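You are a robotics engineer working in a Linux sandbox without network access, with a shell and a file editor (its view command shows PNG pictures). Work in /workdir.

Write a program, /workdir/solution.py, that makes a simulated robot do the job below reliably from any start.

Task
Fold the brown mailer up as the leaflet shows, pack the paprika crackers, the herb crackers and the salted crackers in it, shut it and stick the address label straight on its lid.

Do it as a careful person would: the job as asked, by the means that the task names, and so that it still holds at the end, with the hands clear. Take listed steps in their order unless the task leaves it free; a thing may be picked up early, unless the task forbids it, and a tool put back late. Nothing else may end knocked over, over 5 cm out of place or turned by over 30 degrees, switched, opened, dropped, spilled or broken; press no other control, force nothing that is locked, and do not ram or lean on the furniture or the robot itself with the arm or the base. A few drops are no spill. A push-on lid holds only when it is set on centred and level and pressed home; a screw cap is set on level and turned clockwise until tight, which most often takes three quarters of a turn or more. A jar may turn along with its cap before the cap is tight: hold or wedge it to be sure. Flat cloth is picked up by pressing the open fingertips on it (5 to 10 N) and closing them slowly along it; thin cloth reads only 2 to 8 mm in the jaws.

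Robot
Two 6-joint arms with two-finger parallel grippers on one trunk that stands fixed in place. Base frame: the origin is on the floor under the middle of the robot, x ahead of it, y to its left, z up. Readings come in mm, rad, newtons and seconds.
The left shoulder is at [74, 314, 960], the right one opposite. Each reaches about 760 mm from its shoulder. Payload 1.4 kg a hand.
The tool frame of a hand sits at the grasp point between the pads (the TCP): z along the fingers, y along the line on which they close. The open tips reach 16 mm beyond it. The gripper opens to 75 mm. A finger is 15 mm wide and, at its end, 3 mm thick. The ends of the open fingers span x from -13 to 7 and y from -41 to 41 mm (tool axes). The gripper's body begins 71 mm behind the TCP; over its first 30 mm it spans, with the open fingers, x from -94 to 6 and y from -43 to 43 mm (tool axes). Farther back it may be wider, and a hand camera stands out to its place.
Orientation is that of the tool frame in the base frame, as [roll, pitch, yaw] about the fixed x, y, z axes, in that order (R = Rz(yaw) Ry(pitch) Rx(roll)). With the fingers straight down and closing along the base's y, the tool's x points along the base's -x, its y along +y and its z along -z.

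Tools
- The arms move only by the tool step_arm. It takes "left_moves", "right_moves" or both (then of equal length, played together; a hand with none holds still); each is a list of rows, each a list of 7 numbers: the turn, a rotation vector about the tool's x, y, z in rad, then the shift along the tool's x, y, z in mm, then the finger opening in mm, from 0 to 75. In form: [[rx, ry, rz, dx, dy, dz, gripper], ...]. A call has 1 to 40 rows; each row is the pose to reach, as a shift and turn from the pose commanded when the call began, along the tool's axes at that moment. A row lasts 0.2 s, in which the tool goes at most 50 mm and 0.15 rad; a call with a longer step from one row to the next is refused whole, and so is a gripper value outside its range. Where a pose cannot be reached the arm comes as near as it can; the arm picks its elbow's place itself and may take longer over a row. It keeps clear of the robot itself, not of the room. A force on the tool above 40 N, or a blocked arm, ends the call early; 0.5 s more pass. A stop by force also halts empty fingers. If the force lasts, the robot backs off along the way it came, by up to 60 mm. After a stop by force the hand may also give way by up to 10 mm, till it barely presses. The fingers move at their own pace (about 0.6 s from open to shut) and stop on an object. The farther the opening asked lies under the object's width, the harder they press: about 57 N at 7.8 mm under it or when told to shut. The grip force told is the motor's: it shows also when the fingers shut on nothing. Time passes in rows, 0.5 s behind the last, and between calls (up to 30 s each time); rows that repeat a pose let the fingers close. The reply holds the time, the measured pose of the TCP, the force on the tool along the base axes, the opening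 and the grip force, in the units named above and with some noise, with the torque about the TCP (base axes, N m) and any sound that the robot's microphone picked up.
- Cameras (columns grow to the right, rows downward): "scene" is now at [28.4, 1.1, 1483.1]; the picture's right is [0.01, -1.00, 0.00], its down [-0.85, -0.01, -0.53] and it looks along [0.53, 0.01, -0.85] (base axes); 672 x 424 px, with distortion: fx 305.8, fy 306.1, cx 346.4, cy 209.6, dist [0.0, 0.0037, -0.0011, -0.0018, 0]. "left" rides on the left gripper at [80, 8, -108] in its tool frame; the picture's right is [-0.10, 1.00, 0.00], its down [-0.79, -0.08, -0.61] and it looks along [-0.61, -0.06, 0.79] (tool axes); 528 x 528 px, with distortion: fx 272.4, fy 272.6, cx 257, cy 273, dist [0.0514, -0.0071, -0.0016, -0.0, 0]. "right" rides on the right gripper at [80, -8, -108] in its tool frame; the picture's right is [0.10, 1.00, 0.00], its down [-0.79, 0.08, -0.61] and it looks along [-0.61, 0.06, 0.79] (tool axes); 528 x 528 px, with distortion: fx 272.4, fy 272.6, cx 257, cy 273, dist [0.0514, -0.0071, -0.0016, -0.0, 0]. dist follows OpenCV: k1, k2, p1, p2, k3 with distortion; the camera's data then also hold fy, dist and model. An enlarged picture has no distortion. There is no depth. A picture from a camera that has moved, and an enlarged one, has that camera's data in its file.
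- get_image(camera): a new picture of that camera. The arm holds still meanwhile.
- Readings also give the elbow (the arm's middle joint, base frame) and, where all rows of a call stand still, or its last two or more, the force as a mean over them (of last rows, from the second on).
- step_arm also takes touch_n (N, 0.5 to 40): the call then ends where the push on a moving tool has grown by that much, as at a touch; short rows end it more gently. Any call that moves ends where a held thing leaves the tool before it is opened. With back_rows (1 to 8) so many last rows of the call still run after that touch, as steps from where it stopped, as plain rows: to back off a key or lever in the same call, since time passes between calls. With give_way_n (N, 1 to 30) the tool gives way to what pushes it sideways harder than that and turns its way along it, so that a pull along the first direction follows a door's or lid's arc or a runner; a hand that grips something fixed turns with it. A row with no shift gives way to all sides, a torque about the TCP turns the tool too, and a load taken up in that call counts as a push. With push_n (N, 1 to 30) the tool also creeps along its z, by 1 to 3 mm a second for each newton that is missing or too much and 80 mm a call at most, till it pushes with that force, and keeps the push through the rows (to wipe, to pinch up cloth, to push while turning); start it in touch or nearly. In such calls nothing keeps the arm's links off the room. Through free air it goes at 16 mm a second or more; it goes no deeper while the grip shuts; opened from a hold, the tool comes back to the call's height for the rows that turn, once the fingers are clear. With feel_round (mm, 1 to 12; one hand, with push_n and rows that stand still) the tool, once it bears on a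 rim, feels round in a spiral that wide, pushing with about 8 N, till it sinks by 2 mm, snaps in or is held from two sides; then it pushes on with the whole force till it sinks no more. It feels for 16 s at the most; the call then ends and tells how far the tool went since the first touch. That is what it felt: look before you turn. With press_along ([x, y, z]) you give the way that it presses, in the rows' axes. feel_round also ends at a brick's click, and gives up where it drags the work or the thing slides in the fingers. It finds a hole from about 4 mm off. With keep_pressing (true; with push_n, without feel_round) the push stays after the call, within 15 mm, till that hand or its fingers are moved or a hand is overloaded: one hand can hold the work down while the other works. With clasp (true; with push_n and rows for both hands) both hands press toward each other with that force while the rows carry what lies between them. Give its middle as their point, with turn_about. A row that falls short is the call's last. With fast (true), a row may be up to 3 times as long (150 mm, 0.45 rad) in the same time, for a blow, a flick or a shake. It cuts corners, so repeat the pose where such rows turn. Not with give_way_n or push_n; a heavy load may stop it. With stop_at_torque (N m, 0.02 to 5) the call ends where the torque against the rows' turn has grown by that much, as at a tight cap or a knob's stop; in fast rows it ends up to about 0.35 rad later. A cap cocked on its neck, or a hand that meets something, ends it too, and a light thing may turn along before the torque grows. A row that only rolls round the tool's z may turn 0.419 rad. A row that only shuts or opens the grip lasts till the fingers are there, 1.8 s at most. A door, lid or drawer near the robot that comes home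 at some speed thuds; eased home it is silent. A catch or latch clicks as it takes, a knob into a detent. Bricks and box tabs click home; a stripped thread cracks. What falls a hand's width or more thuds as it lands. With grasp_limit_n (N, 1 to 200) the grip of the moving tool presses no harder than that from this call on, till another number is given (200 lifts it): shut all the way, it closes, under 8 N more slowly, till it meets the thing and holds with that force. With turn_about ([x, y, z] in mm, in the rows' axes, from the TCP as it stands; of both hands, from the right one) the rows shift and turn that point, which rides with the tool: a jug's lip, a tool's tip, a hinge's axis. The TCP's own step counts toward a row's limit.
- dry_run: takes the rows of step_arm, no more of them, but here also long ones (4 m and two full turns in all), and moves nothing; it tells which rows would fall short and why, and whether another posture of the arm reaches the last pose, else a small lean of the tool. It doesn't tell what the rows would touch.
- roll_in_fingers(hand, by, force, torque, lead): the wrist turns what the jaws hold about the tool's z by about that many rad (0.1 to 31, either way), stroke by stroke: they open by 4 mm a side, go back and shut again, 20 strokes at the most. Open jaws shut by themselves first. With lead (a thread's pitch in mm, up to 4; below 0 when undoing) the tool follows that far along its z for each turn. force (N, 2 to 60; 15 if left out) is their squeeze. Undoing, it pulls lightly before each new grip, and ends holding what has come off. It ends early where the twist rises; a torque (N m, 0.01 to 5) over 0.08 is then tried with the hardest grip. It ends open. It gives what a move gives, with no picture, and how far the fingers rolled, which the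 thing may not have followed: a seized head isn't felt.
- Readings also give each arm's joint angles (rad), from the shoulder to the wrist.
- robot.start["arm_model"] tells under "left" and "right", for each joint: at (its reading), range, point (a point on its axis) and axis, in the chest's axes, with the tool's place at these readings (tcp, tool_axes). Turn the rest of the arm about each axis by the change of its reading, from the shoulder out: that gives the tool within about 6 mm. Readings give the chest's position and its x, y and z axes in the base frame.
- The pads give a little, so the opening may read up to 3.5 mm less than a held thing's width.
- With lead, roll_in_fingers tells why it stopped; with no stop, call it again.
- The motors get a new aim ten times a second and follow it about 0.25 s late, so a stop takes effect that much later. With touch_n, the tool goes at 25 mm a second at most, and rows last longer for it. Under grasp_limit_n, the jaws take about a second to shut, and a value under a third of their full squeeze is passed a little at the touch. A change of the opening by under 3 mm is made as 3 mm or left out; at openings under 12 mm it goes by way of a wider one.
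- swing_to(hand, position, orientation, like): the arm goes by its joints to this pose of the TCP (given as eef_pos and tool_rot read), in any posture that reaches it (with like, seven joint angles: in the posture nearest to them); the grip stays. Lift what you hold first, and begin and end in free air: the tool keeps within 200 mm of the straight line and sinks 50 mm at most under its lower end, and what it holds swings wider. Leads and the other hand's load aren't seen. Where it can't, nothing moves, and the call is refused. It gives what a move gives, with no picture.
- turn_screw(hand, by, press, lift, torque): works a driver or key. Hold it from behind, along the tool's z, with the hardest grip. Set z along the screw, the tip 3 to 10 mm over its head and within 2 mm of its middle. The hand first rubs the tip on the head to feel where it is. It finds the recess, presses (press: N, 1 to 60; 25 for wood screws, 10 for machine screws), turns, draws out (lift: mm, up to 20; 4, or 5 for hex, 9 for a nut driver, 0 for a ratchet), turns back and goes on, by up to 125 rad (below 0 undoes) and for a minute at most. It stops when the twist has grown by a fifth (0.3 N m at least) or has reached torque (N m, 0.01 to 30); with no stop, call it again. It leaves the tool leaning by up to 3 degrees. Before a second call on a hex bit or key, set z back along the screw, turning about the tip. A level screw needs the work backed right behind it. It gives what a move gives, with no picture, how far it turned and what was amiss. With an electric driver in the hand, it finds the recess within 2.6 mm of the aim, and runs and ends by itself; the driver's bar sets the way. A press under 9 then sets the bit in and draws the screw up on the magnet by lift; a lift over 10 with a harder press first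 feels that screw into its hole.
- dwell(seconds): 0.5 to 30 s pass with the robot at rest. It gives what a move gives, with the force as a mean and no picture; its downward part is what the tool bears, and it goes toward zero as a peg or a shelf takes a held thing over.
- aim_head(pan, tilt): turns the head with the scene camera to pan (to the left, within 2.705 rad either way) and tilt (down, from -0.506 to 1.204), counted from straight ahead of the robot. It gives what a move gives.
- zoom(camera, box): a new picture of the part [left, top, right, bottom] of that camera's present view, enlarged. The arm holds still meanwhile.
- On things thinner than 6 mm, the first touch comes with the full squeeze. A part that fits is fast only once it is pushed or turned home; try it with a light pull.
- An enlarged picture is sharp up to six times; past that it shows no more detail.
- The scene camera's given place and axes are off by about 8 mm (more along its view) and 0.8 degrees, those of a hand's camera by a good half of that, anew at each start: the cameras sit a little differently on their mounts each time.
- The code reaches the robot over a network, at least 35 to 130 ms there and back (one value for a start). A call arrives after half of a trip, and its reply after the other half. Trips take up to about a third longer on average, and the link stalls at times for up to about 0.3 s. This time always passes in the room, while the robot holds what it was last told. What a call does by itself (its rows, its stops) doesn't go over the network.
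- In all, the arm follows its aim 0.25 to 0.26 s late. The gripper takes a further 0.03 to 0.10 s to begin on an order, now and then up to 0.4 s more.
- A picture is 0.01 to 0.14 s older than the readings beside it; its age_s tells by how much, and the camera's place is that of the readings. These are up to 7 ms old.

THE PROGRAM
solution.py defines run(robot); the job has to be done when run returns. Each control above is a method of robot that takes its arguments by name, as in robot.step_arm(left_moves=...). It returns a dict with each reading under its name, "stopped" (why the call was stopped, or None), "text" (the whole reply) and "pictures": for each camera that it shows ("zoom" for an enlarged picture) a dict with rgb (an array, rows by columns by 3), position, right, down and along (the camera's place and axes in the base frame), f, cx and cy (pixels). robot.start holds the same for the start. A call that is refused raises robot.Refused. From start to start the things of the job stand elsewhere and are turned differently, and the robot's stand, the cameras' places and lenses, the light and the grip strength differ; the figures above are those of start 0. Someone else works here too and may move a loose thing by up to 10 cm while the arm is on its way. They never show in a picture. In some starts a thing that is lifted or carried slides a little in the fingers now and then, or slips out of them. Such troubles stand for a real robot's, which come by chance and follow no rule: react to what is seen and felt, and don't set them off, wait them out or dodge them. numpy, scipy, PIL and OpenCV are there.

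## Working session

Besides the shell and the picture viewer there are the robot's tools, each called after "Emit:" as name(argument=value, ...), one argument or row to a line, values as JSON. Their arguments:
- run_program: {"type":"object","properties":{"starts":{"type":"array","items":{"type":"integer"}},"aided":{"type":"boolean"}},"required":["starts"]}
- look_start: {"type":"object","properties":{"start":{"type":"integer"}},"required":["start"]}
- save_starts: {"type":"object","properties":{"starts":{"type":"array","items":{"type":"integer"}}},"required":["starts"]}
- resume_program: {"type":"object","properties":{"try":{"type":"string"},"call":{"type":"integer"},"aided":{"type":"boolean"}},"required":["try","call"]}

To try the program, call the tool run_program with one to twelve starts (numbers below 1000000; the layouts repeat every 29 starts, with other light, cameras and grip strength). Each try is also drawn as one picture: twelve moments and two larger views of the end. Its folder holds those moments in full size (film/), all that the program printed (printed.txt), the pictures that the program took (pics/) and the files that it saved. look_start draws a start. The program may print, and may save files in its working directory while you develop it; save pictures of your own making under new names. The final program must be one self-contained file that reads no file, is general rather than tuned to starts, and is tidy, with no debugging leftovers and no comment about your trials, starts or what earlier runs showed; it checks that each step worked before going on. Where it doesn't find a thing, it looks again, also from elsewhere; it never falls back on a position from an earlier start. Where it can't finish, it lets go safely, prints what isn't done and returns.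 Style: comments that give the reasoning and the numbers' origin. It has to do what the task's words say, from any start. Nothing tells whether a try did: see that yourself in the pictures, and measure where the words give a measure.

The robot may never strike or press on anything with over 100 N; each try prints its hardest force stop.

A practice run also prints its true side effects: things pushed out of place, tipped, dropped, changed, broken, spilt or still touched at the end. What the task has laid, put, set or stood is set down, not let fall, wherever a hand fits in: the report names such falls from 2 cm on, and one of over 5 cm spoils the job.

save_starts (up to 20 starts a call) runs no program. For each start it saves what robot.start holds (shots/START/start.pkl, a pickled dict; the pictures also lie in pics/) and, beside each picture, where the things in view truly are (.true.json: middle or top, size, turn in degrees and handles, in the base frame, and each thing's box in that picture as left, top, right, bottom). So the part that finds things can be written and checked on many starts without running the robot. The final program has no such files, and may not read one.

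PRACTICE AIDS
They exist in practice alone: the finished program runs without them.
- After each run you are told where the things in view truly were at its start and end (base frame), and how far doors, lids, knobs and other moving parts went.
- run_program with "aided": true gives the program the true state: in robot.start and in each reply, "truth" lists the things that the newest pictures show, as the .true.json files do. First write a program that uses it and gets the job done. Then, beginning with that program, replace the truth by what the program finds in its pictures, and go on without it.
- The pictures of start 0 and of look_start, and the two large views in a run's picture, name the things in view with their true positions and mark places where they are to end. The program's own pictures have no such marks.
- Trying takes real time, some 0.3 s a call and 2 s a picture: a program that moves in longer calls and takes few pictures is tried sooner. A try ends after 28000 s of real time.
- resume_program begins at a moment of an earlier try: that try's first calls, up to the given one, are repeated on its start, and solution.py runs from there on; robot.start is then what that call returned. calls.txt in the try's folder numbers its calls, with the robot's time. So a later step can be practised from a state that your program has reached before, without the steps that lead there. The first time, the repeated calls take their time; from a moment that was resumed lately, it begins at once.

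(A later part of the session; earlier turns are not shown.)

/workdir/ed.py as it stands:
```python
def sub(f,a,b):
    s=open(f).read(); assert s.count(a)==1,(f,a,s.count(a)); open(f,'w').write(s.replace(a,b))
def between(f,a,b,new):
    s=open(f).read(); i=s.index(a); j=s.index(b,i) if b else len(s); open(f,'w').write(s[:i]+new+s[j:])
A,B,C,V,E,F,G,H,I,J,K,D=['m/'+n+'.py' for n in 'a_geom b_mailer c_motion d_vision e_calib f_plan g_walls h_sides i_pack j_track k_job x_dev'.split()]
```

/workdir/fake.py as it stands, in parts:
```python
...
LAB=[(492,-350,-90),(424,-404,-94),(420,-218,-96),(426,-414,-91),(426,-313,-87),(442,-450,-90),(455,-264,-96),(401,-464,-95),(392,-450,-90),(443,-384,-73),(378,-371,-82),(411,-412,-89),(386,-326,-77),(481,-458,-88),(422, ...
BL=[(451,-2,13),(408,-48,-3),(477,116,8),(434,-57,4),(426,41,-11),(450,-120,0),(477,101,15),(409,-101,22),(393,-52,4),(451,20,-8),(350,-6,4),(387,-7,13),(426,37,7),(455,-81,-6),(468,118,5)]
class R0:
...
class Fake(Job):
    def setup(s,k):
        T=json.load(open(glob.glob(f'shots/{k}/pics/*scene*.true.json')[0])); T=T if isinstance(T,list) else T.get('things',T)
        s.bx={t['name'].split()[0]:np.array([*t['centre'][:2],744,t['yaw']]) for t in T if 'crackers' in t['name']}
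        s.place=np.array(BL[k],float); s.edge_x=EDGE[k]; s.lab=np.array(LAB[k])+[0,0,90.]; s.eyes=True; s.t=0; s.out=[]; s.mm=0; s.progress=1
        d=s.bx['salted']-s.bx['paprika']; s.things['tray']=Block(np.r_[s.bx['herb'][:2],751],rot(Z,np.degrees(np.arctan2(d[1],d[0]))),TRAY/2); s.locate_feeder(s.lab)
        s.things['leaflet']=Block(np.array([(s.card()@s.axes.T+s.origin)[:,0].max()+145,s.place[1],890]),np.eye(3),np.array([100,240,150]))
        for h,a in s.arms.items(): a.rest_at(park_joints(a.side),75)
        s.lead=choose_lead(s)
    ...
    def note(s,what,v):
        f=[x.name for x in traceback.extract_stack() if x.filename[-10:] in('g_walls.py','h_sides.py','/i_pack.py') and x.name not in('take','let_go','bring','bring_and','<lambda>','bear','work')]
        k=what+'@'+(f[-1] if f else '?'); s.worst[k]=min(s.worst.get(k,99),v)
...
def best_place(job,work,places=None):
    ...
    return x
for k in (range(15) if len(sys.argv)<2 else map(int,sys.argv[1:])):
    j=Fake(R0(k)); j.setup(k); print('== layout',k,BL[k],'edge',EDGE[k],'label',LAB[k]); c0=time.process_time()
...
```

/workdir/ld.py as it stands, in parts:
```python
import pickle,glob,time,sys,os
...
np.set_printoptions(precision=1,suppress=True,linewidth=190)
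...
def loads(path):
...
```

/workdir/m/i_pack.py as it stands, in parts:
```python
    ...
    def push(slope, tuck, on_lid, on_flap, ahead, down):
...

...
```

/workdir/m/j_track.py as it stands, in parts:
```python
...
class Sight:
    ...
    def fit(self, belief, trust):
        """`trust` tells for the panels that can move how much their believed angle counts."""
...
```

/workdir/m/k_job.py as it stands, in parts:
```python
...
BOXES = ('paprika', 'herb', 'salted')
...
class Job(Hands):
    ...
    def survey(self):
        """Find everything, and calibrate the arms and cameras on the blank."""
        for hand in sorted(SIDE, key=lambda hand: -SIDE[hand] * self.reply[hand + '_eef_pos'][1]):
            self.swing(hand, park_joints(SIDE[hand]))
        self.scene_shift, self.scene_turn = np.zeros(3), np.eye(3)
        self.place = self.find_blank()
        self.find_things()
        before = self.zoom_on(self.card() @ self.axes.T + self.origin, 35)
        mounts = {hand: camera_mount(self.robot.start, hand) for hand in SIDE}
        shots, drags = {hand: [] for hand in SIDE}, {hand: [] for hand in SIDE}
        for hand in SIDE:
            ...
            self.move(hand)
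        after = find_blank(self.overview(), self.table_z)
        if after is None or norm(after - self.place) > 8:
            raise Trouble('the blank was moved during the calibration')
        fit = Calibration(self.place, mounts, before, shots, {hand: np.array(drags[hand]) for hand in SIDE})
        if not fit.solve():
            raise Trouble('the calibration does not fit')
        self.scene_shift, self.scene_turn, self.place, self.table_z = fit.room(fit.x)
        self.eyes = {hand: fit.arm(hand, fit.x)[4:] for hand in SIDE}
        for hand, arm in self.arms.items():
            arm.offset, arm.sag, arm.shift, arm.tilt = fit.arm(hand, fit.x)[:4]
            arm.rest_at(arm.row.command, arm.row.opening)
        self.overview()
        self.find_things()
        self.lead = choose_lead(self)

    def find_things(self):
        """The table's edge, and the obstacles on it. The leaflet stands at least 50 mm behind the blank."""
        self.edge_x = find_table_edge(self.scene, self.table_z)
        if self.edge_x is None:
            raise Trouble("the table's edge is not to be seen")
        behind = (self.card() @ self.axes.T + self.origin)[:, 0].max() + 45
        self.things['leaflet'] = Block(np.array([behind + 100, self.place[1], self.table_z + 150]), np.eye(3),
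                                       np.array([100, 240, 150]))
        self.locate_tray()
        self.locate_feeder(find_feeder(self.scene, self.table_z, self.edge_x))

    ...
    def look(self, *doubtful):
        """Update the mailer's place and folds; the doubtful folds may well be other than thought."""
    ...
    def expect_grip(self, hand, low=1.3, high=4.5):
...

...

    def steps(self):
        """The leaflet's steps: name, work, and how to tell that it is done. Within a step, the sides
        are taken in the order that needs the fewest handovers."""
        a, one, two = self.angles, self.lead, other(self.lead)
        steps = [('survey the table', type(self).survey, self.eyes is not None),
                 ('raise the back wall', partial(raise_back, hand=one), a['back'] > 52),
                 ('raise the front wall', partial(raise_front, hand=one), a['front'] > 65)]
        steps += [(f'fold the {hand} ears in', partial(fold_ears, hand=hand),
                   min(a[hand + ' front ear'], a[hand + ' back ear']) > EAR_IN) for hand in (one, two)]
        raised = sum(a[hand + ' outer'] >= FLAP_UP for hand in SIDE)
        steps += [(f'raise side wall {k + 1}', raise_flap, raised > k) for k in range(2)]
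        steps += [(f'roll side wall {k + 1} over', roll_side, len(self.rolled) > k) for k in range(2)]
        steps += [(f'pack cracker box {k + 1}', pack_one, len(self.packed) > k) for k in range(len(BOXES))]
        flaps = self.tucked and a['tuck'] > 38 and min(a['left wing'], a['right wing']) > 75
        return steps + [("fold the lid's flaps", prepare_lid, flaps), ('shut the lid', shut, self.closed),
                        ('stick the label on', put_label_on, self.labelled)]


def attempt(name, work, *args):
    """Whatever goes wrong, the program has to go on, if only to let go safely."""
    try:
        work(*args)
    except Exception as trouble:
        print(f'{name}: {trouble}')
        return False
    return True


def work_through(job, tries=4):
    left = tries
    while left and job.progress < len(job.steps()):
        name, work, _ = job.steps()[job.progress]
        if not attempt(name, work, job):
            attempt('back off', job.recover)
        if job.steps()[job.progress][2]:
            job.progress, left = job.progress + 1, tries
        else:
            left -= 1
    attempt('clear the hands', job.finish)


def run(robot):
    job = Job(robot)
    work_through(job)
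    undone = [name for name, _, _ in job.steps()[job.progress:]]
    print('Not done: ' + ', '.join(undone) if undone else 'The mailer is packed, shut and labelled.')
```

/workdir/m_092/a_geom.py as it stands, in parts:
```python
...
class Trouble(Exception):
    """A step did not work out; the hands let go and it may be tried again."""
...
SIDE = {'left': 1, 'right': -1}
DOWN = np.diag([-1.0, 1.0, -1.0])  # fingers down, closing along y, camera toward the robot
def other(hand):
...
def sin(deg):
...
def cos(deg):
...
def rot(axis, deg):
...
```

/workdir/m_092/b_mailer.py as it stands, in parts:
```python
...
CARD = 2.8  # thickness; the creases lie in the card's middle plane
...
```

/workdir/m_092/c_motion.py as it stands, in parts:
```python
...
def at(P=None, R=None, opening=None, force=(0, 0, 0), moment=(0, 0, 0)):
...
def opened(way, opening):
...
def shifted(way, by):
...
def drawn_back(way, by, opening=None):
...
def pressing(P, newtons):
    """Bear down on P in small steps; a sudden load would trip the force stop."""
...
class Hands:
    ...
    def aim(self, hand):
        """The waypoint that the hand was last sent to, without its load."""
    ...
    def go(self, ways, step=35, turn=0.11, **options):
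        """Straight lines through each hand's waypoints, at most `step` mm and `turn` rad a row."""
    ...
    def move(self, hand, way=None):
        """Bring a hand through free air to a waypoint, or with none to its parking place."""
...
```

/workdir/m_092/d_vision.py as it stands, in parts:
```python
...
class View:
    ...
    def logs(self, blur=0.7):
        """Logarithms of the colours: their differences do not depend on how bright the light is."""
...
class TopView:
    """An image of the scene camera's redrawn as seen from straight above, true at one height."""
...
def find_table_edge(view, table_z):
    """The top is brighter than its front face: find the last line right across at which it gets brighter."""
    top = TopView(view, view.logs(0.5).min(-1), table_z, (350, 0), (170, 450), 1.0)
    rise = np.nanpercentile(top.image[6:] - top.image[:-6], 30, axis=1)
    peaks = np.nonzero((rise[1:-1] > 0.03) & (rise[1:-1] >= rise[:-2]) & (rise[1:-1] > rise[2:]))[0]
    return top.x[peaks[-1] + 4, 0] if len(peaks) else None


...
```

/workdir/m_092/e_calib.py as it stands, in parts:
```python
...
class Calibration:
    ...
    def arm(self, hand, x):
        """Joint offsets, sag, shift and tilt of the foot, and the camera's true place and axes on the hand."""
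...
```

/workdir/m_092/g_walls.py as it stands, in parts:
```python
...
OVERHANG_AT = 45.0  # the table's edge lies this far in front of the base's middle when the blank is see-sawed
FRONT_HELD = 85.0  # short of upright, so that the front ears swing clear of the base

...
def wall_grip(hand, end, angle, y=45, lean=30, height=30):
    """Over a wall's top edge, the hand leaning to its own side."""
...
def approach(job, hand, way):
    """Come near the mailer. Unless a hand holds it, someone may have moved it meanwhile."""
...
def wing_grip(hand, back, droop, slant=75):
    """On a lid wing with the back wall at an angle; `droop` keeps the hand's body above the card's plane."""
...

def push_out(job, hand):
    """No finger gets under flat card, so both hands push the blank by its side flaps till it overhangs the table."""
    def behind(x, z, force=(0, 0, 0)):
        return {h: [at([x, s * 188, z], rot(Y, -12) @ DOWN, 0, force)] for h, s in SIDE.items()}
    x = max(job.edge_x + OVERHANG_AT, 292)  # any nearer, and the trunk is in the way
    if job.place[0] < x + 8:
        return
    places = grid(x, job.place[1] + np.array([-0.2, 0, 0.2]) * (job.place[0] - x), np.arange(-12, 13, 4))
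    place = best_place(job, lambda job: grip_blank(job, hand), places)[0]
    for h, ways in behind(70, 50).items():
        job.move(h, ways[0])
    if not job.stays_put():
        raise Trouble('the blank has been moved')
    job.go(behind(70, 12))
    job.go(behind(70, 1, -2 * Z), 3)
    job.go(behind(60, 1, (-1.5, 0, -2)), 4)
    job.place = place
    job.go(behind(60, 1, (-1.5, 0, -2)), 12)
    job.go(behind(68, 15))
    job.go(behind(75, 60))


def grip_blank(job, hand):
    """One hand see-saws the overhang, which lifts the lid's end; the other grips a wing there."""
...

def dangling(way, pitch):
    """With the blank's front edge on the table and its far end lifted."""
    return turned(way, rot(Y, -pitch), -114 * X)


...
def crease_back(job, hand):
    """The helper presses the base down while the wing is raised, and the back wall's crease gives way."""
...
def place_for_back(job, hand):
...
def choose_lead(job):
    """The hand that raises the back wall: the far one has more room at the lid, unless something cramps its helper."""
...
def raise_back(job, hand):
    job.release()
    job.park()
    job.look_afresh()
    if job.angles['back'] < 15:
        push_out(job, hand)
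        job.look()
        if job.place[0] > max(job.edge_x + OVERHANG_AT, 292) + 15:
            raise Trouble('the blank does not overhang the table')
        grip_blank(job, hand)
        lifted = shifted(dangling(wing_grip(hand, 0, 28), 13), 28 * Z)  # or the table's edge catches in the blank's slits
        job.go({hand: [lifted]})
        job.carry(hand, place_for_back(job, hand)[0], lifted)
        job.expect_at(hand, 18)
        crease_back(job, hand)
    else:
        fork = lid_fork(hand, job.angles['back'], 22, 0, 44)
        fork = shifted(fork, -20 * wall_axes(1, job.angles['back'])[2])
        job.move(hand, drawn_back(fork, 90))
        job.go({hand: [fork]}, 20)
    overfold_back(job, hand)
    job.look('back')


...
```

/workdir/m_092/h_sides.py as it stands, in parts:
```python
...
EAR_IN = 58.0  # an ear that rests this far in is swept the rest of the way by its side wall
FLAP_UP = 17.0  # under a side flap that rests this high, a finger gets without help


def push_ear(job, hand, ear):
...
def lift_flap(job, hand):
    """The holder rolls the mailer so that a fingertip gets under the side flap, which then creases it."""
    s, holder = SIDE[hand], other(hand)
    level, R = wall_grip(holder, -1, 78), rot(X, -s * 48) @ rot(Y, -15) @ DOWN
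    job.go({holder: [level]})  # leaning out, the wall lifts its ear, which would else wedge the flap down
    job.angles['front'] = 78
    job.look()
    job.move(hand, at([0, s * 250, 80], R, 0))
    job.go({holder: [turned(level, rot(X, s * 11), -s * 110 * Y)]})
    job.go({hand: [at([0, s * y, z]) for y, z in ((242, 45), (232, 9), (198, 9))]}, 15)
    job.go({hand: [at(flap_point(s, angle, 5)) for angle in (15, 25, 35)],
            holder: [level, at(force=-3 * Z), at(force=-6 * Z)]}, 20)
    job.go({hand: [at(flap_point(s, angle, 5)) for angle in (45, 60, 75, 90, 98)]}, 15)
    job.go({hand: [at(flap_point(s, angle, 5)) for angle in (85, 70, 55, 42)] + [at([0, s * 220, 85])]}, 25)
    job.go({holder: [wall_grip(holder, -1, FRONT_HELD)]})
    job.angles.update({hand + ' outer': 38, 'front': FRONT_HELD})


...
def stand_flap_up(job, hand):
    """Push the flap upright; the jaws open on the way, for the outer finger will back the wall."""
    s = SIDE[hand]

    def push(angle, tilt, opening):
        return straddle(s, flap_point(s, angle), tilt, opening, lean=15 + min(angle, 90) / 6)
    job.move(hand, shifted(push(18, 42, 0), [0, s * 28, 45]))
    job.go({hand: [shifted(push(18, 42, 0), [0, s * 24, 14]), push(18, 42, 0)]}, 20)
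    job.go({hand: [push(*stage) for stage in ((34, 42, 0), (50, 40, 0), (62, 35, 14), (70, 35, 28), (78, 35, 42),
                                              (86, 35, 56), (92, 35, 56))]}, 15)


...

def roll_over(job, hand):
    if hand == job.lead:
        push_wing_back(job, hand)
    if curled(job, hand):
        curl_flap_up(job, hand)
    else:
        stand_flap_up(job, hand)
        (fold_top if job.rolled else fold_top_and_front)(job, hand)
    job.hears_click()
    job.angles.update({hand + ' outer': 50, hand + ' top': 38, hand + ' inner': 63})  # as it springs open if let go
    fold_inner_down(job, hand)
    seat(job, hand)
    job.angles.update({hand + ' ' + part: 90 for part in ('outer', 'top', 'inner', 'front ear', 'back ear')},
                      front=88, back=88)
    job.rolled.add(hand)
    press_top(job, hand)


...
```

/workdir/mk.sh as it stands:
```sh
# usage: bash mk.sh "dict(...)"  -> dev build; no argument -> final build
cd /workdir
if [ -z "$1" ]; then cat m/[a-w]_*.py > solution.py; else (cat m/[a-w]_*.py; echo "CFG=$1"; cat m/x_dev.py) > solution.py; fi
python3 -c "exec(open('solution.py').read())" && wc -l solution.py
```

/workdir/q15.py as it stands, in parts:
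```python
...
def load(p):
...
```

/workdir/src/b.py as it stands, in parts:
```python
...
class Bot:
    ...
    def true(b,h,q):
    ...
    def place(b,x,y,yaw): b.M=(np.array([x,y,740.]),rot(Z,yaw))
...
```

```bash
cd /workdir; cat > e4.py <<'E'
from ed import *
sub(V,'''    """The top is brighter than its front face: find the last line right across at which it gets brighter."""
    top = TopView(view, view.logs(0.5).min(-1), table_z, (350, 0), (170, 450), 1.0)
''','''    """The top is brighter than its front face, and than the robot's trunk, which hides an edge that is very near:
    find the last line right across at which it gets brighter."""
    top = TopView(view, view.logs(0.5).min(-1), table_z, (320, 0), (200, 450), 1.0)
''')
sub(K,'''        self.eyes = {hand: fit.arm(hand, fit.x)[4:] for hand in SIDE}
        for hand''','''        for hand''')
sub(K,'''        self.lead = choose_lead(self)

''','''        self.lead = choose_lead(self)
        self.eyes = {hand: fit.arm(hand, fit.x)[4:] for hand in SIDE}

''')
sub(K,'''        self.edge_x = find_table_edge(self.scene, self.table_z)
        if self.edge_x is None:
            raise Trouble("the table's edge is not to be seen")
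''','''        edge_x = find_table_edge(self.scene, self.table_z)
        if edge_x is None:
            raise Trouble("the table's edge is not to be seen")
        self.edge_x = edge_x
''')
sub(G,'''FRONT_HELD = 85.0''','''NEAREST = 292.0  # any nearer, and the trunk is in the way of the see-sawing hand
FRONT_HELD = 85.0''')
sub(G,'''    x = max(job.edge_x + OVERHANG_AT, 292)  # any nearer, and the trunk is in the way
''','''    x = max(job.edge_x + OVERHANG_AT, NEAREST)
''')
sub(G,'''def dangling(way, pitch):''','''def pry_wing_up(job, hand):
    """With the lid pinned down, a pad bears on the wing's cut edge and takes it up by friction."""
    helper, s = other(hand), SIDE[hand]
    pin = at([182, -s * 15, CARD], rot(Y, -25) @ rot(X, s * 25) @ rot(Z, s * 90) @ DOWN, 0)
    R = rot(X, -s * 8) @ rot(Y, -8) @ DOWN

    def on_edge(angle, push=0, beyond=0, down=0):
        out, up = np.array([0, s * cos(angle), sin(angle)]), np.array([0, -s * sin(angle), cos(angle)])
        pad = [182, s * 86, 0] + (50 + beyond) * out
        return at(pad - s * 30 * R[:, 1], R, 60, min(1.5, angle / 15) * up - push * out - down * Z)
    approach(job, hand, shifted(on_edge(0, 0, 14), 40 * Z))
    job.move(helper, shifted(pin, 40 * Z))
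    job.go({helper: [shifted(pin, 8 * Z)], hand: [shifted(on_edge(0, 0, 14), 8 * Z)]}, 15)
    job.go({helper: pressing(pin.P, 15), hand: [on_edge(0, 0, 14), on_edge(0, 0, 14, 3)]}, 4)
    job.go({hand: [on_edge(0, push, 0, down) for push, down in ((1, 3), (3, 3), (5.5, 3), (5.5, 1))]}, 4)
    job.go({hand: [on_edge(angle, 5.5 - angle / 40) for angle in (3, 8, 20, 35, 50, 60, 60, 60)]}, 3)
    job.go({hand: [on_edge(50, 1), on_edge(40, 0, 18)]}, 6)
    job.go({hand: [shifted(job.aim(hand), [0, s * 25, 30])], helper: [pin, shifted(pin, 50 * Z)]}, 15)
    job.angles[hand + ' wing'] = 30
    job.move(helper)


def grip_raised_wing(job, hand):
    """The hand rises as it comes in, or its lower finger would meet the table."""
    wing = hand + ' wing'
    if job.angles[wing] < 20:
        pry_wing_up(job, hand)
    grip = wing_grip(hand, 0, max(28, job.angles[wing]))
    approach(job, hand, drawn_back(grip, 70, 26))
    job.look(wing)
    if job.angles[wing] < 20:
        raise Trouble('the wing has not come up')
    grip = wing_grip(hand, 0, max(28, job.angles[wing]))
    job.go({hand: [drawn_back(grip, 50, 26), drawn_back(grip, 22, 26), opened(dangling(grip, 4), 26)]
            + [dangling(grip, 4)] * 3}, 8)
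    job.expect_grip(hand)
    job.holds[hand] = wing


def dangling(way, pitch):''')
sub(G,'''        push_out(job, hand)
        job.look()
        if job.place[0] > max(job.edge_x + OVERHANG_AT, 292) + 15:
            raise Trouble('the blank does not overhang the table')
        grip_blank(job, hand)
''','''        if job.edge_x < NEAREST - 70:  # too little of the blank could overhang
            grip_raised_wing(job, hand)
        else:
            push_out(job, hand)
            job.look()
            if job.place[0] > max(job.edge_x + OVERHANG_AT, NEAREST) + 15:
                raise Trouble('the blank does not overhang the table')
            grip_blank(job, hand)
''')
# flap entry
sub(H,'''    job.move(hand, shifted(push(18, 42, 0), [0, s * 28, 45]))
    job.go({hand: [shifted(push(18, 42, 0), [0, s * 24, 14]), push(18, 42, 0)]}, 20)
    job.go({hand: [push(*stage) for stage in ((34, 42, 0),''','''    under = push(np.clip(job.angles[hand + ' outer'] - 9, 5, 18), 42, 0)
    job.move(hand, shifted(under, [0, s * 36, 45]))
    job.go({hand: [shifted(under, [0, s * 34, 2]), under]}, 15)
    job.go({hand: [push(*stage) for stage in ((34, 42, 0),''')
sub(H,'''    level, R = wall_grip(holder, -1, 78), rot(X, -s * 48) @ rot(Y, -15) @ DOWN
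    job.go({holder: [level]})  # leaning out, the wall lifts its ear, which would else wedge the flap down
    job.angles['front'] = 78
''','''    held = job.angles['front']
    job.angles['front'] = held if job.rolled else 78  # leaning out, the wall lifts its ear, which would wedge the flap down
    level, R = wall_grip(holder, -1, job.angles['front']), rot(X, -s * 48) @ rot(Y, -15) @ DOWN
    job.go({holder: [level]})
''')
sub(H,'''    job.go({holder: [wall_grip(holder, -1, FRONT_HELD)]})
    job.angles.update({hand + ' outer': 38, 'front': FRONT_HELD})''','''    job.go({holder: [wall_grip(holder, -1, held)]})
    job.angles.update({hand + ' outer': 38, 'front': held})''')
sub(H,'''def roll_over(job, hand):
''','''def roll_over(job, hand):
    if job.angles[hand + ' outer'] < FLAP_UP - SLACK:
        raise Trouble(f'the {hand} side flap has gone down again')
''')
sub(H,'''FLAP_UP = 17.0  # under a side flap that rests this high, a finger gets without help
''','''FLAP_UP = 17.0  # under a side flap that rests this high, a finger gets without help
SLACK = 9.0  # a fold that has since gone back by more than this has to be made again
''')
between(K,'    def steps(self):','        steps += [(f\'roll side','''    def steps(self, slack=0):
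        """The leaflet's steps: name, work, and how to tell that it is done. Within a step, the sides
        are taken in the order that needs the fewest handovers."""
        a, one, two = self.angles, self.lead, other(self.lead)

        def stands(wall, angle):
            """Once one of its ears is in, a wall cannot be bent further anyway."""
            return a[wall] > angle - slack or max(a[f'{hand} {wall} ear'] for hand in SIDE) > EAR_IN
        steps = [('survey the table', type(self).survey, self.eyes is not None),
                 ('raise the back wall', partial(raise_back, hand=one), stands('back', 52)),
                 ('raise the front wall', partial(raise_front, hand=one), stands('front', 65))]
        steps += [(f'fold the {hand} ears in', partial(fold_ears, hand=hand),
                   min(a[hand + ' front ear'], a[hand + ' back ear']) > EAR_IN - slack) for hand in (one, two)]
        raised = sum(a[hand + ' outer'] >= FLAP_UP - slack for hand in SIDE)
        steps += [(f'raise side wall {k + 1}', raise_flap, raised > k) for k in range(2)]
''')
between(K,'def work_through','def run(','''def work_through(job, tries=5):
    """After a failed try, go on with the first step whose result is seen not to hold."""
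    left = [tries] * len(job.steps())
    while job.progress < len(left) and left[job.progress]:
        name, work, _ = job.steps()[job.progress]
        left[job.progress] -= 1
        if not attempt(name, work, job):
            attempt('back off', job.recover)
        if not job.steps()[job.progress][2]:
            job.progress = min(job.progress, [done or not tries for (_, _, done), tries in zip(job.steps(SLACK), left)]
                               .__add__([False]).index(False))
        while job.progress < len(left) and job.steps(SLACK)[job.progress][2]:
            job.progress += 1
    attempt('clear the hands', job.finish)


''')
E
python3 e4.py
```

```text
(no output)
```

```bash
cd /workdir; cat > e5.py <<'E'
from ed import *
between(K,'    def steps(self, slack=0):','def attempt(','''    def first_steps(self, slack=0):
        """The leaflet's steps: name, work, and how to tell that it is done. Nothing holds these first folds but their
        creases. Within a step, the sides are taken in the order that needs the fewest handovers."""
        a, one, two = self.angles, self.lead, other(self.lead)

        def stands(wall, angle):
            """Once one of its ears is in, a wall cannot be bent further anyway."""
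            return a[wall] > angle - slack or max(a[f'{hand} {wall} ear'] for hand in SIDE) > EAR_IN
        steps = [('survey the table', type(self).survey, self.eyes is not None),
                 ('raise the back wall', partial(raise_back, hand=one), stands('back', 52)),
                 ('raise the front wall', partial(raise_front, hand=one), stands('front', 65))]
        steps += [(f'fold the {hand} ears in', partial(fold_ears, hand=hand),
                   min(a[hand + ' front ear'], a[hand + ' back ear']) > EAR_IN - slack) for hand in (one, two)]
        raised = sum(a[hand + ' outer'] >= FLAP_UP - slack for hand in SIDE)
        return steps + [(f'raise side wall {k + 1}', raise_flap, raised > k) for k in range(2)]

    def steps(self):
        a, steps = self.angles, self.first_steps()
        steps += [(f'roll side wall {k + 1} over', roll_side, len(self.rolled) > k) for k in range(2)]
        steps += [(f'pack cracker box {k + 1}', pack_one, len(self.packed) > k) for k in range(len(BOXES))]
        flaps = self.tucked and a['tuck'] > 38 and min(a['left wing'], a['right wing']) > 75
        return steps + [("fold the lid's flaps", prepare_lid, flaps), ('shut the lid', shut, self.closed),
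                        ('stick the label on', put_label_on, self.labelled)]


''')
between(K,'def work_through','def run(','''def try_step(job, k):
    name, work, _ = job.steps()[k]
    if not attempt(name, work, job):
        attempt('back off', job.recover)
    return job.steps()[k][2]


def work_through(job, tries=4):
    left = tries
    while left and job.progress < len(job.steps()):
        if try_step(job, job.progress):
            job.progress, left = job.progress + 1, tries
            continue
        left -= 1
        for k in range(min(job.progress, len(job.first_steps()))):  # an earlier fold may have come undone
            if left and not job.first_steps(SLACK)[k][2]:
                try_step(job, k)
    attempt('clear the hands', job.finish)


''')
sub('fake.py',"for k in (range(15)","EDGE[27]=195; LAB+=[None]*12+[(281,-518,-84)]; BL+=[None]*12+[(335,-104,0)]\nEDGE[28]=285; LAB+=[(434,-407,-90)]; BL+=[(418,-8,17)]\nfor k in (range(15)")
sub(D,"'bring_and','<lambda>'","'bring_and','try_step','attempt','<lambda>'")
E
python3 e5.py; bash mk.sh
```

```text
2710 solution.py
```

Emit:
save_starts(
  starts=[27,28],
)

```text
shots/27: start.pkl, pics/000_scene.true.json, pics/000_right.true.json, pics/000_left.true.json
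shots/28: start.pkl, pics/000_scene.true.json, pics/000_right.true.json, pics/000_left.true.json
```

```bash
cd /workdir; (python3 fake.py 27 > f1.txt 2>&1 &  python3 fake.py 28 4 > f2.txt 2>&1; wait); cat f1.txt f2.txt; python3 - <<'E'
from q15 import *
for k in list(range(15))+[27,28]:
    pass
import glob
for d in sorted(glob.glob('runs/092_start*')):
    f=sorted(glob.glob(d+'/pics/*scene.png'))[1][:-4]; print(d[9:],find_table_edge(load(f),740),end='; ')
E
```

```text
== layout 27 (335, -104, 0) edge 195 label (281, -518, -84)
  raise back wall  65s+ 5 [469 l:trunk=1@23] ->(360,-104,15) limit@pry_wing_up=-5 limit@approach=-8 limit@grip_raised_wing=-7 tray@grip_raised_wing=-3 leaflet@grip_raised_wing=-23 leaflet@raise_back=-16 trunk@overfold_back=1 GUARD@overfold_back=-7
  raise front wall  30s+ 3 ->(370,-104,10) ->(400,-124,-40)
  fold left ears i  32s+ 5 ->(360,-154,-5)
  fold right ears   42s+ 5 ->(360,-134,0)
  raise side wall   20s+ 7 ->(350,-74,20)
  raise side wall   32s+ 3 ->(370,-144,10)
  roll side wall 1  55s+ 7 ->(400,-114,10)
  pack crack box 1  31s+ 2 ->(400,-114,-15)
  pack crack box 3   7s+ 0 PULL
  fold lid's flaps  92s+ 5 ->(410,-64,-5)
The label lies 0.0 degrees from straight.
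  stick label on  57s+ 1 trunk@peel_label=-33 GUARD@peel_label=-29 feeder@peel_label=-10
  total 590 s + cpu 55
== layout 28 (418, -8, 17) edge 285 label (434, -407, -90)
  raise back wall  58s+ 2 ->(430,-38,30)
  raise front wall  31s+ 1 ->(420,-28,20) ->(410,-28,-25)
  fold left ears i  31s+ 4 ->(390,-78,-5)
  fold right ears   41s+ 5 ->(470,-38,-10) feeder@push_ear=3
  raise side wall   20s+ 4 ->(460,-48,-30)
  raise side wall   32s+ 2 ->(390,-128,-5)
  roll side wall 1  57s+ 6 ->(390,2,15)
  roll side wall 2  51s+ 4 ->(410,-18,15)
  pack crack box 1  28s+ 2 ->(410,-38,0)
  fold lid's flaps  92s+ 5 ->(420,-18,0)
The label lies 0.0 degrees from straight.
  stick label on  55s+ 3 feeder@peel_label=-10
  total 568 s + cpu 47
== layout 4 (426, 41, -11) edge 285 label (426, -313, -87)
  raise back wall  58s+ 2 ->(400,71,-15)
  raise front wall  29s+ 2 ->(400,71,-10) ->(400,71,30)
  fold right ears   30s+ 5 ->(390,71,5)
  fold left ears i  42s+ 5 ->(450,-9,5)
  raise side wall   19s+ 3 ->(450,-9,10)
  raise side wall   32s+ 2 ->(450,121,15)
  roll side wall 1  57s+ 5 ->(430,71,-10)
  roll side wall 2  51s+ 3 ->(430,111,-10)
  pack crack box 1  27s+ 1 ->(430,91,-10)
  fold lid's flaps  92s+ 3 ->(430,-9,0)
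The label lies 0.0 degrees from straight.
  stick label on  55s+ 2 feeder@peel_label=-11
  total 562 s + cpu 39
start116 329.0; start117 273.0; start118 330.0; start119 279.0; start120 287.0; start121 273.0; start122 355.0; start123 288.0; start124 249.0; start125 337.0; start27 202.0; start28 294.0; 
```

```bash
cd /workdir; python3 - <<'E'
import json,glob
for k in [8,10,27,28,0,5]:
    T=json.load(open(glob.glob(f'shots/{k}/pics/*scene*.true.json')[0])); T=T if isinstance(T,list) else T.get('things',T)
    print(k,[(t['name'],t.get('centre'),t.get('yaw'),t.get('size')) for t in T if 'mailer ' not in t['name'] and 'crackers' not in t['name']])
E
cat > q16.py <<'E'
import sys; sys.argv=['x']; src=open('fake.py').read(); exec(src[:src.index('for k in (range(15)')])
os.environ['ALL']='1'
j=Fake(R0(27)); j.setup(27); print(j.out); j.out=[]
for h in SIDE: print(h,place_for_back(j,h),j.out); j.out=[]
for h in SIDE: print(h,'crease',best_place(j,lambda job:crease_back(job,h)),j.out); j.out=[]
del j.things['leaflet']
for h in SIDE: print(h,'no leaflet',place_for_back(j,h),j.out); j.out=[]
E
python3 q16.py
```

```text
8 [('brown mailer', [393.0, -52.0, 741.0], -86.0, [196.0, 113.0, 3.0]), ('address label', [392.0, -450.0, 815.0], -90.0, [60.0, 80.0, 0.0])]
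10 [('brown mailer', [350.0, -6.0, 741.0], -86.0, [196.0, 113.0, 3.0]), ('address label', [378.0, -371.0, 815.0], -82.0, [60.0, 80.0, 0.0])]
27 [('brown mailer', [335.0, -104.0, 741.0], -90.0, [196.0, 113.0, 3.0])]
28 [('brown mailer', [418.0, -8.0, 741.0], -73.0, [196.0, 113.0, 3.0]), ('address label', [434.0, -407.0, 815.0], -92.0, [60.0, 80.0, 0.0])]
0 [('brown mailer', [451.0, -2.0, 741.0], -77.0, [196.0, 113.0, 3.0]), ('address label', [492.0, -350.0, 815.0], -90.0, [60.0, 80.0, 0.0]), ('order tray', [508.0, 321.0, 746.0], -88.0, [170.0, 260.0, 13.0])]
5 [('brown mailer', [450.0, -120.0, 741.0], -90.0, [196.0, 113.0, 3.0]), ('address label', [442.0, -450.0, 815.0], -90.0, [60.0, 80.0, 0.0])]
['[469 l:trunk=1@23]', '[785 r:j2=-0.07@23/29 r:trunk=3@23]']
left (array([ 360., -104.,   15.]), np.float64(469.7677843470679)) ['[469 l:trunk=1@23]']
right (array([ 360., -154.,  -10.]), np.float64(785.3431723641788)) ['[785 r:j2=-0.07@23/29 r:trunk=3@23]']
left crease (array([ 330., -114.,    5.]), np.float64(1.7657844142311818)) ['[1 ]']
right crease (array([ 350., -114.,  -10.]), np.float64(32.05561994735699)) ['[32 ]']
left no leaflet (array([ 400., -114.,   10.]), np.float64(5.288236609491477)) ['[5 ]']
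right no leaflet (array([ 430., -134.,  -20.]), np.float64(325.6559057673839)) ['[325 r:j2=-0.01@23/29]']
```

Emit:
look_start(
  start=27,
)

```text
time: 0.0
left_eef_pos: [275.5, 443.2, 987.5]
left_tool_rot: [3.131, -0.003, -3.141]
left_ft_force: [-0.5, -0.9, -0.6]
left_moment: [0.0, -0.01, 0.01]
left_grip_width: 75.0
left_finger_force: 0.0
left_joint angles: [-0.497, 0.089, 0.0, 1.702, 1.347, 1.581, -0.497]
left_elbow: [98.0, 321.0, 1222.9]
right_eef_pos: [296.1, -153.3, 1001.1]
right_tool_rot: [3.131, 0.004, 3.141]
right_ft_force: [-0.4, 0.0, -0.4]
right_moment: [0.01, 0.0, -0.01]
right_grip_width: 75.0
right_finger_force: 0.1
right_joint angles: [0.478, 0.164, 0.0, 1.562, 1.407, 1.564, 0.478]
right_elbow: [115.9, -271.2, 1219.9]
chest position: [-0.0, 0.1, 959.8]
chest axes: [[1.0, 0.0, 0.0], [0.0, 1.0, 0.0], [0.0, 0.0, 1.0]]
head pan, tilt: [-0.492, 1.091]
pictures: runs/094_start27/pics/000_scene.png, runs/094_start27/pics/000_right.png, runs/094_start27/pics/000_left.png
```

```bash
cd /workdir; cat > e5.py <<'E'
from ed import *
sub(G,'def push_out(job, hand):','def push_out(job, work):')
sub(G,'best_place(job, lambda job: grip_blank(job, hand), places)[0]','best_place(job, work, places)[0]')
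between(G,'        if job.edge_x < NEAREST - 70:','        lifted = ','''        grip = partial(grip_blank if job.edge_x > NEAREST - 70 else grip_raised_wing, hand=hand)
        push_out(job, grip)
        job.look()
        if job.place[0] > max(job.edge_x + OVERHANG_AT, NEAREST) + 15:
            raise Trouble('the blank does not overhang the table')
        grip(job)
''')
sub(G,'''    approach(job, hand, shifted(on_edge(0, 0, 14), 40 * Z))''','''    approach(job, hand, shifted(on_edge(0, 0, 14), 30 * Z))''')
E
python3 e5.py; N=1 ALL=1 python3 fake.py 27
```

```text
== layout 27 (335, -104, 0) edge 195 label (281, -518, -84)
  raise back wall  75s+ 5 [491 l:tray=-9@15] [471 l:trunk=1@23] ->(360,-104,15) tray@grip_raised_wing=-9 trunk@overfold_back=1 GUARD@overfold_back=-7
  total 75 s + cpu 5
```

```bash
cd /workdir; cat > e5.py <<'E'
from ed import *
sub(G,'(3, 8, 20, 35, 50, 60, 60, 60)','(3, 8, 20, 35, 50, 62, 72, 72, 72)')
sub(G,'[on_edge(50, 1), on_edge(40, 0, 18)]','[on_edge(60, 1), on_edge(50, 0, 18)]')
sub(G,"job.angles[hand + ' wing'] = 30","job.angles[hand + ' wing'] = 38")
E
python3 e5.py; N=1 ALL=1 python3 fake.py 27; bash mk.sh "dict(troubles=2,tries=4,wall=900,until='pack cracker box 1')"
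```

```text
== layout 27 (335, -104, 0) edge 195 label (281, -518, -84)
  raise back wall  76s+ 5 [177 l:tray=4@17 l:leaflet=12@16] [471 l:trunk=1@23] ->(360,-102,15) tray@grip_raised_wing=3 trunk@overfold_back=1 GUARD@overfold_back=-7
  total 76 s + cpu 5
2885 solution.py
```

Emit:
run_program(
  starts=[27,28,120],
  aided=true,
)

```text
start 27: the program ran to its end; ended at 351 s after 176 calls; force stops 0; side effects: mailer front is still touched; picture: runs/095_start27/film.png
truly, at the start (base frame, mm): brown mailer middle [335.0, -104.0, 741.0], turned -90.0 degrees; paprika crackers middle [415.0, 212.0, 753.0], turned -102.0 degrees; brown mailer inside top [339.0, -104.0, 743.0], turned -90.0 degrees; herb crackers middle [487.0, 193.0, 753.0], turned -109.0 degrees; salted crackers middle [560.0, 174.0, 753.0], turned -103.0 degrees; brown mailer front wall middle [249.0, -104.0, 741.0], turned to 0.0 degrees (shut 90.0, open 0.0); brown mailer right front ear middle [251.0, -224.0, 741.0], turned to -0.0 degrees (shut 90.0, open 0.0); brown mailer right outer wall middle [336.0, -231.0, 741.0], turned to -0.0 degrees (shut 90.0, open 0.0); brown mailer right wall top middle [336.0, -263.0, 741.0], turned to 0.0 degrees (shut 90.0, open 0.0); brown mailer back wall middle [420.0, -103.0, 741.0], turned to -0.0 degrees (shut 90.0, open 0.0); brown mailer right back ear middle [420.0, -223.0, 741.0], turned to 0.0 degrees (shut 90.0, open 0.0); brown mailer right inner wall middle [336.0, -295.0, 741.0], turned to 0.0 degrees (shut 90.0, open 0.0); brown mailer left front ear middle [250.0, 16.0, 741.0], turned to -0.0 degrees (shut 90.0, open 0.0); brown mailer left outer wall middle [334.0, 24.0, 741.0], turned to -0.0 degrees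 (shut 90.0, open 0.0); brown mailer left back ear middle [418.0, 17.0, 741.0], turned to 0.0 degrees (shut 90.0, open 0.0); brown mailer lid middle [504.0, -102.0, 741.0], turned to -0.0 degrees (shut 90.0, open 0.0)
truly, at the end (base frame, mm): brown mailer middle [359.0, -75.0, 742.0], turned -71.0 degrees; paprika crackers middle [419.0, 205.0, 753.0], turned -104.0 degrees; brown mailer inside top [362.0, -74.0, 743.0], turned -71.0 degrees; herb crackers middle [491.0, 184.0, 753.0], turned -111.0 degrees; salted crackers middle [562.0, 162.0, 753.0], turned -105.0 degrees; address label middle [281.0, -518.0, 815.0], turned -84.0 degrees; brown mailer front wall middle [301.0, -95.0, 770.0], turned to 81.4 degrees (shut 90.0, open 0.0); brown mailer left front ear middle [290.0, 9.0, 773.0], turned to 72.2 degrees (shut 90.0, open 0.0); brown mailer left outer wall middle [316.0, 45.0, 742.0], turned to 0.9 degrees (shut 90.0, open 0.0); brown mailer left back ear middle [376.0, 38.0, 778.0], turned to 76.2 degrees (shut 90.0, open 0.0); brown mailer left wall top middle [306.0, 76.0, 743.0], turned to 1.0 degrees (shut 90.0, open 0.0); brown mailer back wall middle [429.0, -51.0, 765.0], turned to 52.6 degrees (shut 90.0, open 0.0); brown mailer right front ear middle [357.0, -183.0, 773.0], turned to 74.8 degrees (shut 90.0, open 0.0); brown mailer left inner wall middle [295.0, 106.0, 744.0], turned to 0.3 degrees (shut 90.0, open 0.0); brown mailer right outer wall middle [399.0, -190.0, 760.0], turned to 38.4 degrees (shut 90.0, open 0.0); brown mailer right back ear middle [442.0, -152.0, 778.0], turned to 78.4 degrees (shut 90.0, open 0.0)
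truly, parts that move: brown mailer front wall turns from 90 (shut) to 0 (open) degrees: 0 at the start, 0 to 129.4 on the way, 81.4 at the end; brown mailer right front ear turns from 90 (shut) to 0 (open) degrees: -0 at the start, -0 to 147.9 on the way, 74.8 at the end; brown mailer right outer wall turns from 90 (shut) to 0 (open) degrees: -0 at the start, -1.6 to 89.5 on the way, 38.4 at the end; brown mailer right wall top turns from 90 (shut) to 0 (open) degrees: 0 at the start, -0.2 to 9 on the way, 1.3 at the end; brown mailer back wall turns from 90 (shut) to 0 (open) degrees: -0 at the start, -0 to 60.6 on the way, 52.6 at the end; brown mailer right back ear turns from 90 (shut) to 0 (open) degrees: 0 at the start, -0.1 to 155.3 on the way, 78.4 at the end; brown mailer right inner wall turns from 90 (shut) to 0 (open) degrees: 0 at the start, 0 to 8 on the way, 1.4 at the end; brown mailer left front ear turns from 90 (shut) to 0 (open) degrees: -0 at the start, -0 to 144 on the way, 72.2 at the end
raise the back wall: the wing has not come up
quit at raise side wall 2 t 351 wall 906

start 28: the program ran to its end; ended at 395 s after 190 calls; force stops 0; side effects: mailer lid is still touched; mailer left dust is still touched; picture: runs/095_start28/film.png
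truly, at the start (base frame, mm): brown mailer middle [418.0, -8.0, 741.0], turned -73.0 degrees; paprika crackers middle [569.0, 271.0, 753.0], turned 81.0 degrees; brown mailer inside top [422.0, -7.0, 743.0], turned -73.0 degrees; herb crackers middle [496.0, 287.0, 753.0], turned 74.0 degrees; salted crackers middle [422.0, 303.0, 753.0], turned 80.0 degrees; address label middle [434.0, -407.0, 815.0], turned -92.0 degrees; brown mailer front wall middle [337.0, -33.0, 741.0], turned to 0.0 degrees (shut 90.0, open 0.0); brown mailer right front ear middle [372.0, -147.0, 741.0], turned to -0.0 degrees (shut 90.0, open 0.0); brown mailer right outer wall middle [455.0, -131.0, 741.0], turned to -0.0 degrees (shut 90.0, open 0.0); brown mailer right wall top middle [464.0, -162.0, 741.0], turned to 0.0 degrees (shut 90.0, open 0.0); brown mailer right inner wall middle [473.0, -192.0, 741.0], turned to 0.0 degrees (shut 90.0, open 0.0); brown mailer left front ear middle [304.0, 82.0, 741.0], turned to -0.0 degrees (shut 90.0, open 0.0); brown mailer right back ear middle [533.0, -99.0, 741.0], turned to 0.0 degrees (shut 90.0, open 0.0); brown mailer back wall middle [501.0, 16.0, 741.0], turned to -0.0 degrees (shut 90.0, open 0.0); brown mailer left outer wall middle [382.0, 114.0, 741.0], turned to -0.0 degrees (shut 90.0, open 0.0); brown mailer left wall top middle [373.0, 145.0, 741.0], turned to 0.0 degrees (shut 90.0, open 0.0)
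truly, at the end (base frame, mm): brown mailer middle [398.0, -6.0, 741.0], turned -64.0 degrees; paprika crackers middle [569.0, 271.0, 753.0], turned 81.0 degrees; brown mailer inside top [401.0, -5.0, 743.0], turned -64.0 degrees; herb crackers middle [496.0, 287.0, 753.0], turned 74.0 degrees; salted crackers middle [422.0, 303.0, 753.0], turned 80.0 degrees; address label middle [434.0, -407.0, 815.0], turned -92.0 degrees; brown mailer left lid wing middle [402.0, 116.0, 855.0], turned to 4.4 degrees (shut 90.0, open 0.0); brown mailer right wall top middle [439.0, -92.0, 799.0], turned to 93.6 degrees (shut 90.0, open 0.0); brown mailer right lid wing middle [499.0, -77.0, 855.0], turned to -2.2 degrees (shut 90.0, open 0.0); brown mailer right front ear middle [409.0, -107.0, 771.0], turned to 89.5 degrees (shut 90.0, open 0.0); brown mailer right inner wall middle [438.0, -89.0, 771.0], turned to 85.7 degrees (shut 90.0, open 0.0); brown mailer right outer wall middle [441.0, -95.0, 771.0], turned to 89.5 degrees (shut 90.0, open 0.0); brown mailer lid middle [451.0, 20.0, 854.0], turned to 0.5 degrees (shut 90.0, open 0.0); brown mailer right back ear middle [468.0, -78.0, 770.0], turned to 89.5 degrees (shut 90.0, open 0.0); brown mailer tuck flap middle [452.0, 20.0, 935.0], turned to 1.2 degrees (shut 90.0, open 0.0); brown mailer left back ear middle [383.0, 98.0, 770.0], turned to 78.5 degrees (shut 90.0, open 0.0)
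truly, parts that move: brown mailer front wall turns from 90 (shut) to 0 (open) degrees: 0 at the start, -2.9 to 128.8 on the way, 84.6 at the end; brown mailer right front ear turns from 90 (shut) to 0 (open) degrees: -0 at the start, -0 to 147.6 on the way, 89.5 at the end; brown mailer right outer wall turns from 90 (shut) to 0 (open) degrees: -0 at the start, -1.2 to 90.5 on the way, 89.5 at the end; brown mailer right wall top turns from 90 (shut) to 0 (open) degrees: 0 at the start, -0.2 to 98.5 on the way, 93.6 at the end; brown mailer right inner wall turns from 90 (shut) to 0 (open) degrees: 0 at the start, 0 to 111.5 on the way, 85.7 at the end; brown mailer left front ear turns from 90 (shut) to 0 (open) degrees: -0 at the start, -0 to 146.2 on the way, 76.4 at the end; brown mailer right back ear turns from 90 (shut) to 0 (open) degrees: 0 at the start, -0.6 to 153.5 on the way, 89.5 at the end; brown mailer back wall turns from 90 (shut) to 0 (open) degrees: -0 at the start, -1 to 86.3 on the way, 86.3 at the end
quit at roll side wall 2 over t 395 wall 1061

start 120: the program ran to its end; ended at 401 s after 193 calls; force stops 1, the hardest at 41 N; side effects: none; picture: runs/095_start120/film.png
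truly, at the start (base frame, mm): brown mailer middle [426.0, 41.0, 741.0], turned -101.0 degrees; paprika crackers middle [432.0, 415.0, 753.0], turned -94.0 degrees; brown mailer inside top [430.0, 40.0, 743.0], turned -101.0 degrees; herb crackers middle [506.0, 406.0, 753.0], turned -101.0 degrees; salted crackers middle [581.0, 396.0, 753.0], turned -95.0 degrees; address label middle [426.0, -313.0, 815.0], turned -87.0 degrees; label feeder middle [469.0, -310.0, 777.0], turned -87.0 degrees; brown mailer right inner wall middle [390.0, -147.0, 741.0], turned to 0.0 degrees (shut 90.0, open 0.0); order tray middle [506.0, 406.0, 746.0], turned -97.0 degrees; brown mailer right wall top middle [396.0, -116.0, 741.0], turned to 0.0 degrees (shut 90.0, open 0.0); brown mailer right outer wall middle [402.0, -84.0, 741.0], turned to -0.0 degrees (shut 90.0, open 0.0); brown mailer right front ear middle [321.0, -61.0, 741.0], turned to -0.0 degrees (shut 90.0, open 0.0); brown mailer right back ear middle [486.0, -93.0, 741.0], turned to 0.0 degrees (shut 90.0, open 0.0); brown mailer left front ear middle [367.0, 175.0, 741.0], turned to -0.0 degrees (shut 90.0, open 0.0); brown mailer left inner wall middle [463.0, 229.0, 741.0], turned to 0.0 degrees (shut 90.0, open 0.0)
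truly, at the end (base frame, mm): brown mailer middle [438.0, 72.0, 741.0], turned -118.0 degrees; paprika crackers middle [432.0, 415.0, 753.0], turned -94.0 degrees; brown mailer inside top [442.0, 70.0, 743.0], turned -118.0 degrees; herb crackers middle [506.0, 406.0, 753.0], turned -101.0 degrees; salted crackers middle [581.0, 396.0, 753.0], turned -95.0 degrees; address label middle [426.0, -313.0, 815.0], turned -87.0 degrees; label feeder middle [469.0, -310.0, 777.0], turned -87.0 degrees; brown mailer left inner wall middle [506.0, 200.0, 819.0], turned to -0.1 degrees (shut 90.0, open 0.0); order tray middle [506.0, 406.0, 746.0], turned -97.0 degrees; brown mailer left wall top middle [503.0, 194.0, 788.0], turned to 31.1 degrees (shut 90.0, open 0.0); brown mailer left front ear middle [448.0, 182.0, 775.0], turned to 73.2 degrees (shut 90.0, open 0.0); brown mailer right lid wing middle [484.0, -75.0, 843.0], turned to 1.5 degrees (shut 90.0, open 0.0); brown mailer left outer wall middle [493.0, 176.0, 763.0], turned to 47.4 degrees (shut 90.0, open 0.0); brown mailer left lid wing middle [586.0, 116.0, 842.0], turned to -2.0 degrees (shut 90.0, open 0.0); brown mailer left back ear middle [531.0, 141.0, 777.0], turned to 67.3 degrees (shut 90.0, open 0.0); brown mailer right inner wall middle [350.0, -95.0, 766.0], turned to 1.1 degrees (shut 90.0, open 0.0)
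truly, parts that move: brown mailer right inner wall turns from 90 (shut) to 0 (open) degrees: 0 at the start, 0 to 7.8 on the way, 1.1 at the end; brown mailer right wall top turns from 90 (shut) to 0 (open) degrees: 0 at the start, -0.1 to 8.7 on the way, 1.1 at the end; brown mailer right outer wall turns from 90 (shut) to 0 (open) degrees: -0 at the start, -0 to 88.8 on the way, 14.4 at the end; brown mailer right front ear turns from 90 (shut) to 0 (open) degrees: -0 at the start, -0 to 144.3 on the way, 71.7 at the end; brown mailer right back ear turns from 90 (shut) to 0 (open) degrees: 0 at the start, -0.7 to 148.5 on the way, 74.6 at the end; brown mailer left front ear turns from 90 (shut) to 0 (open) degrees: -0 at the start, -0 to 145.2 on the way, 73.2 at the end; brown mailer left inner wall turns from 90 (shut) to 0 (open) degrees: 0 at the start, -0.1 to 12.7 on the way, -0.1 at the end; brown mailer left wall top turns from 90 (shut) to 0 (open) degrees: 0 at the start, -0.2 to 62.2 on the way, 31.1 at the end
roll side wall 1 over: the arm was stopped: stopped in row 11 (left hand): the force on the tool passed its limit at 41 N (the readings are from after the stop); the commanded pose is now the measured one
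quit at roll side wall 1 over t 383 wall 1061
```

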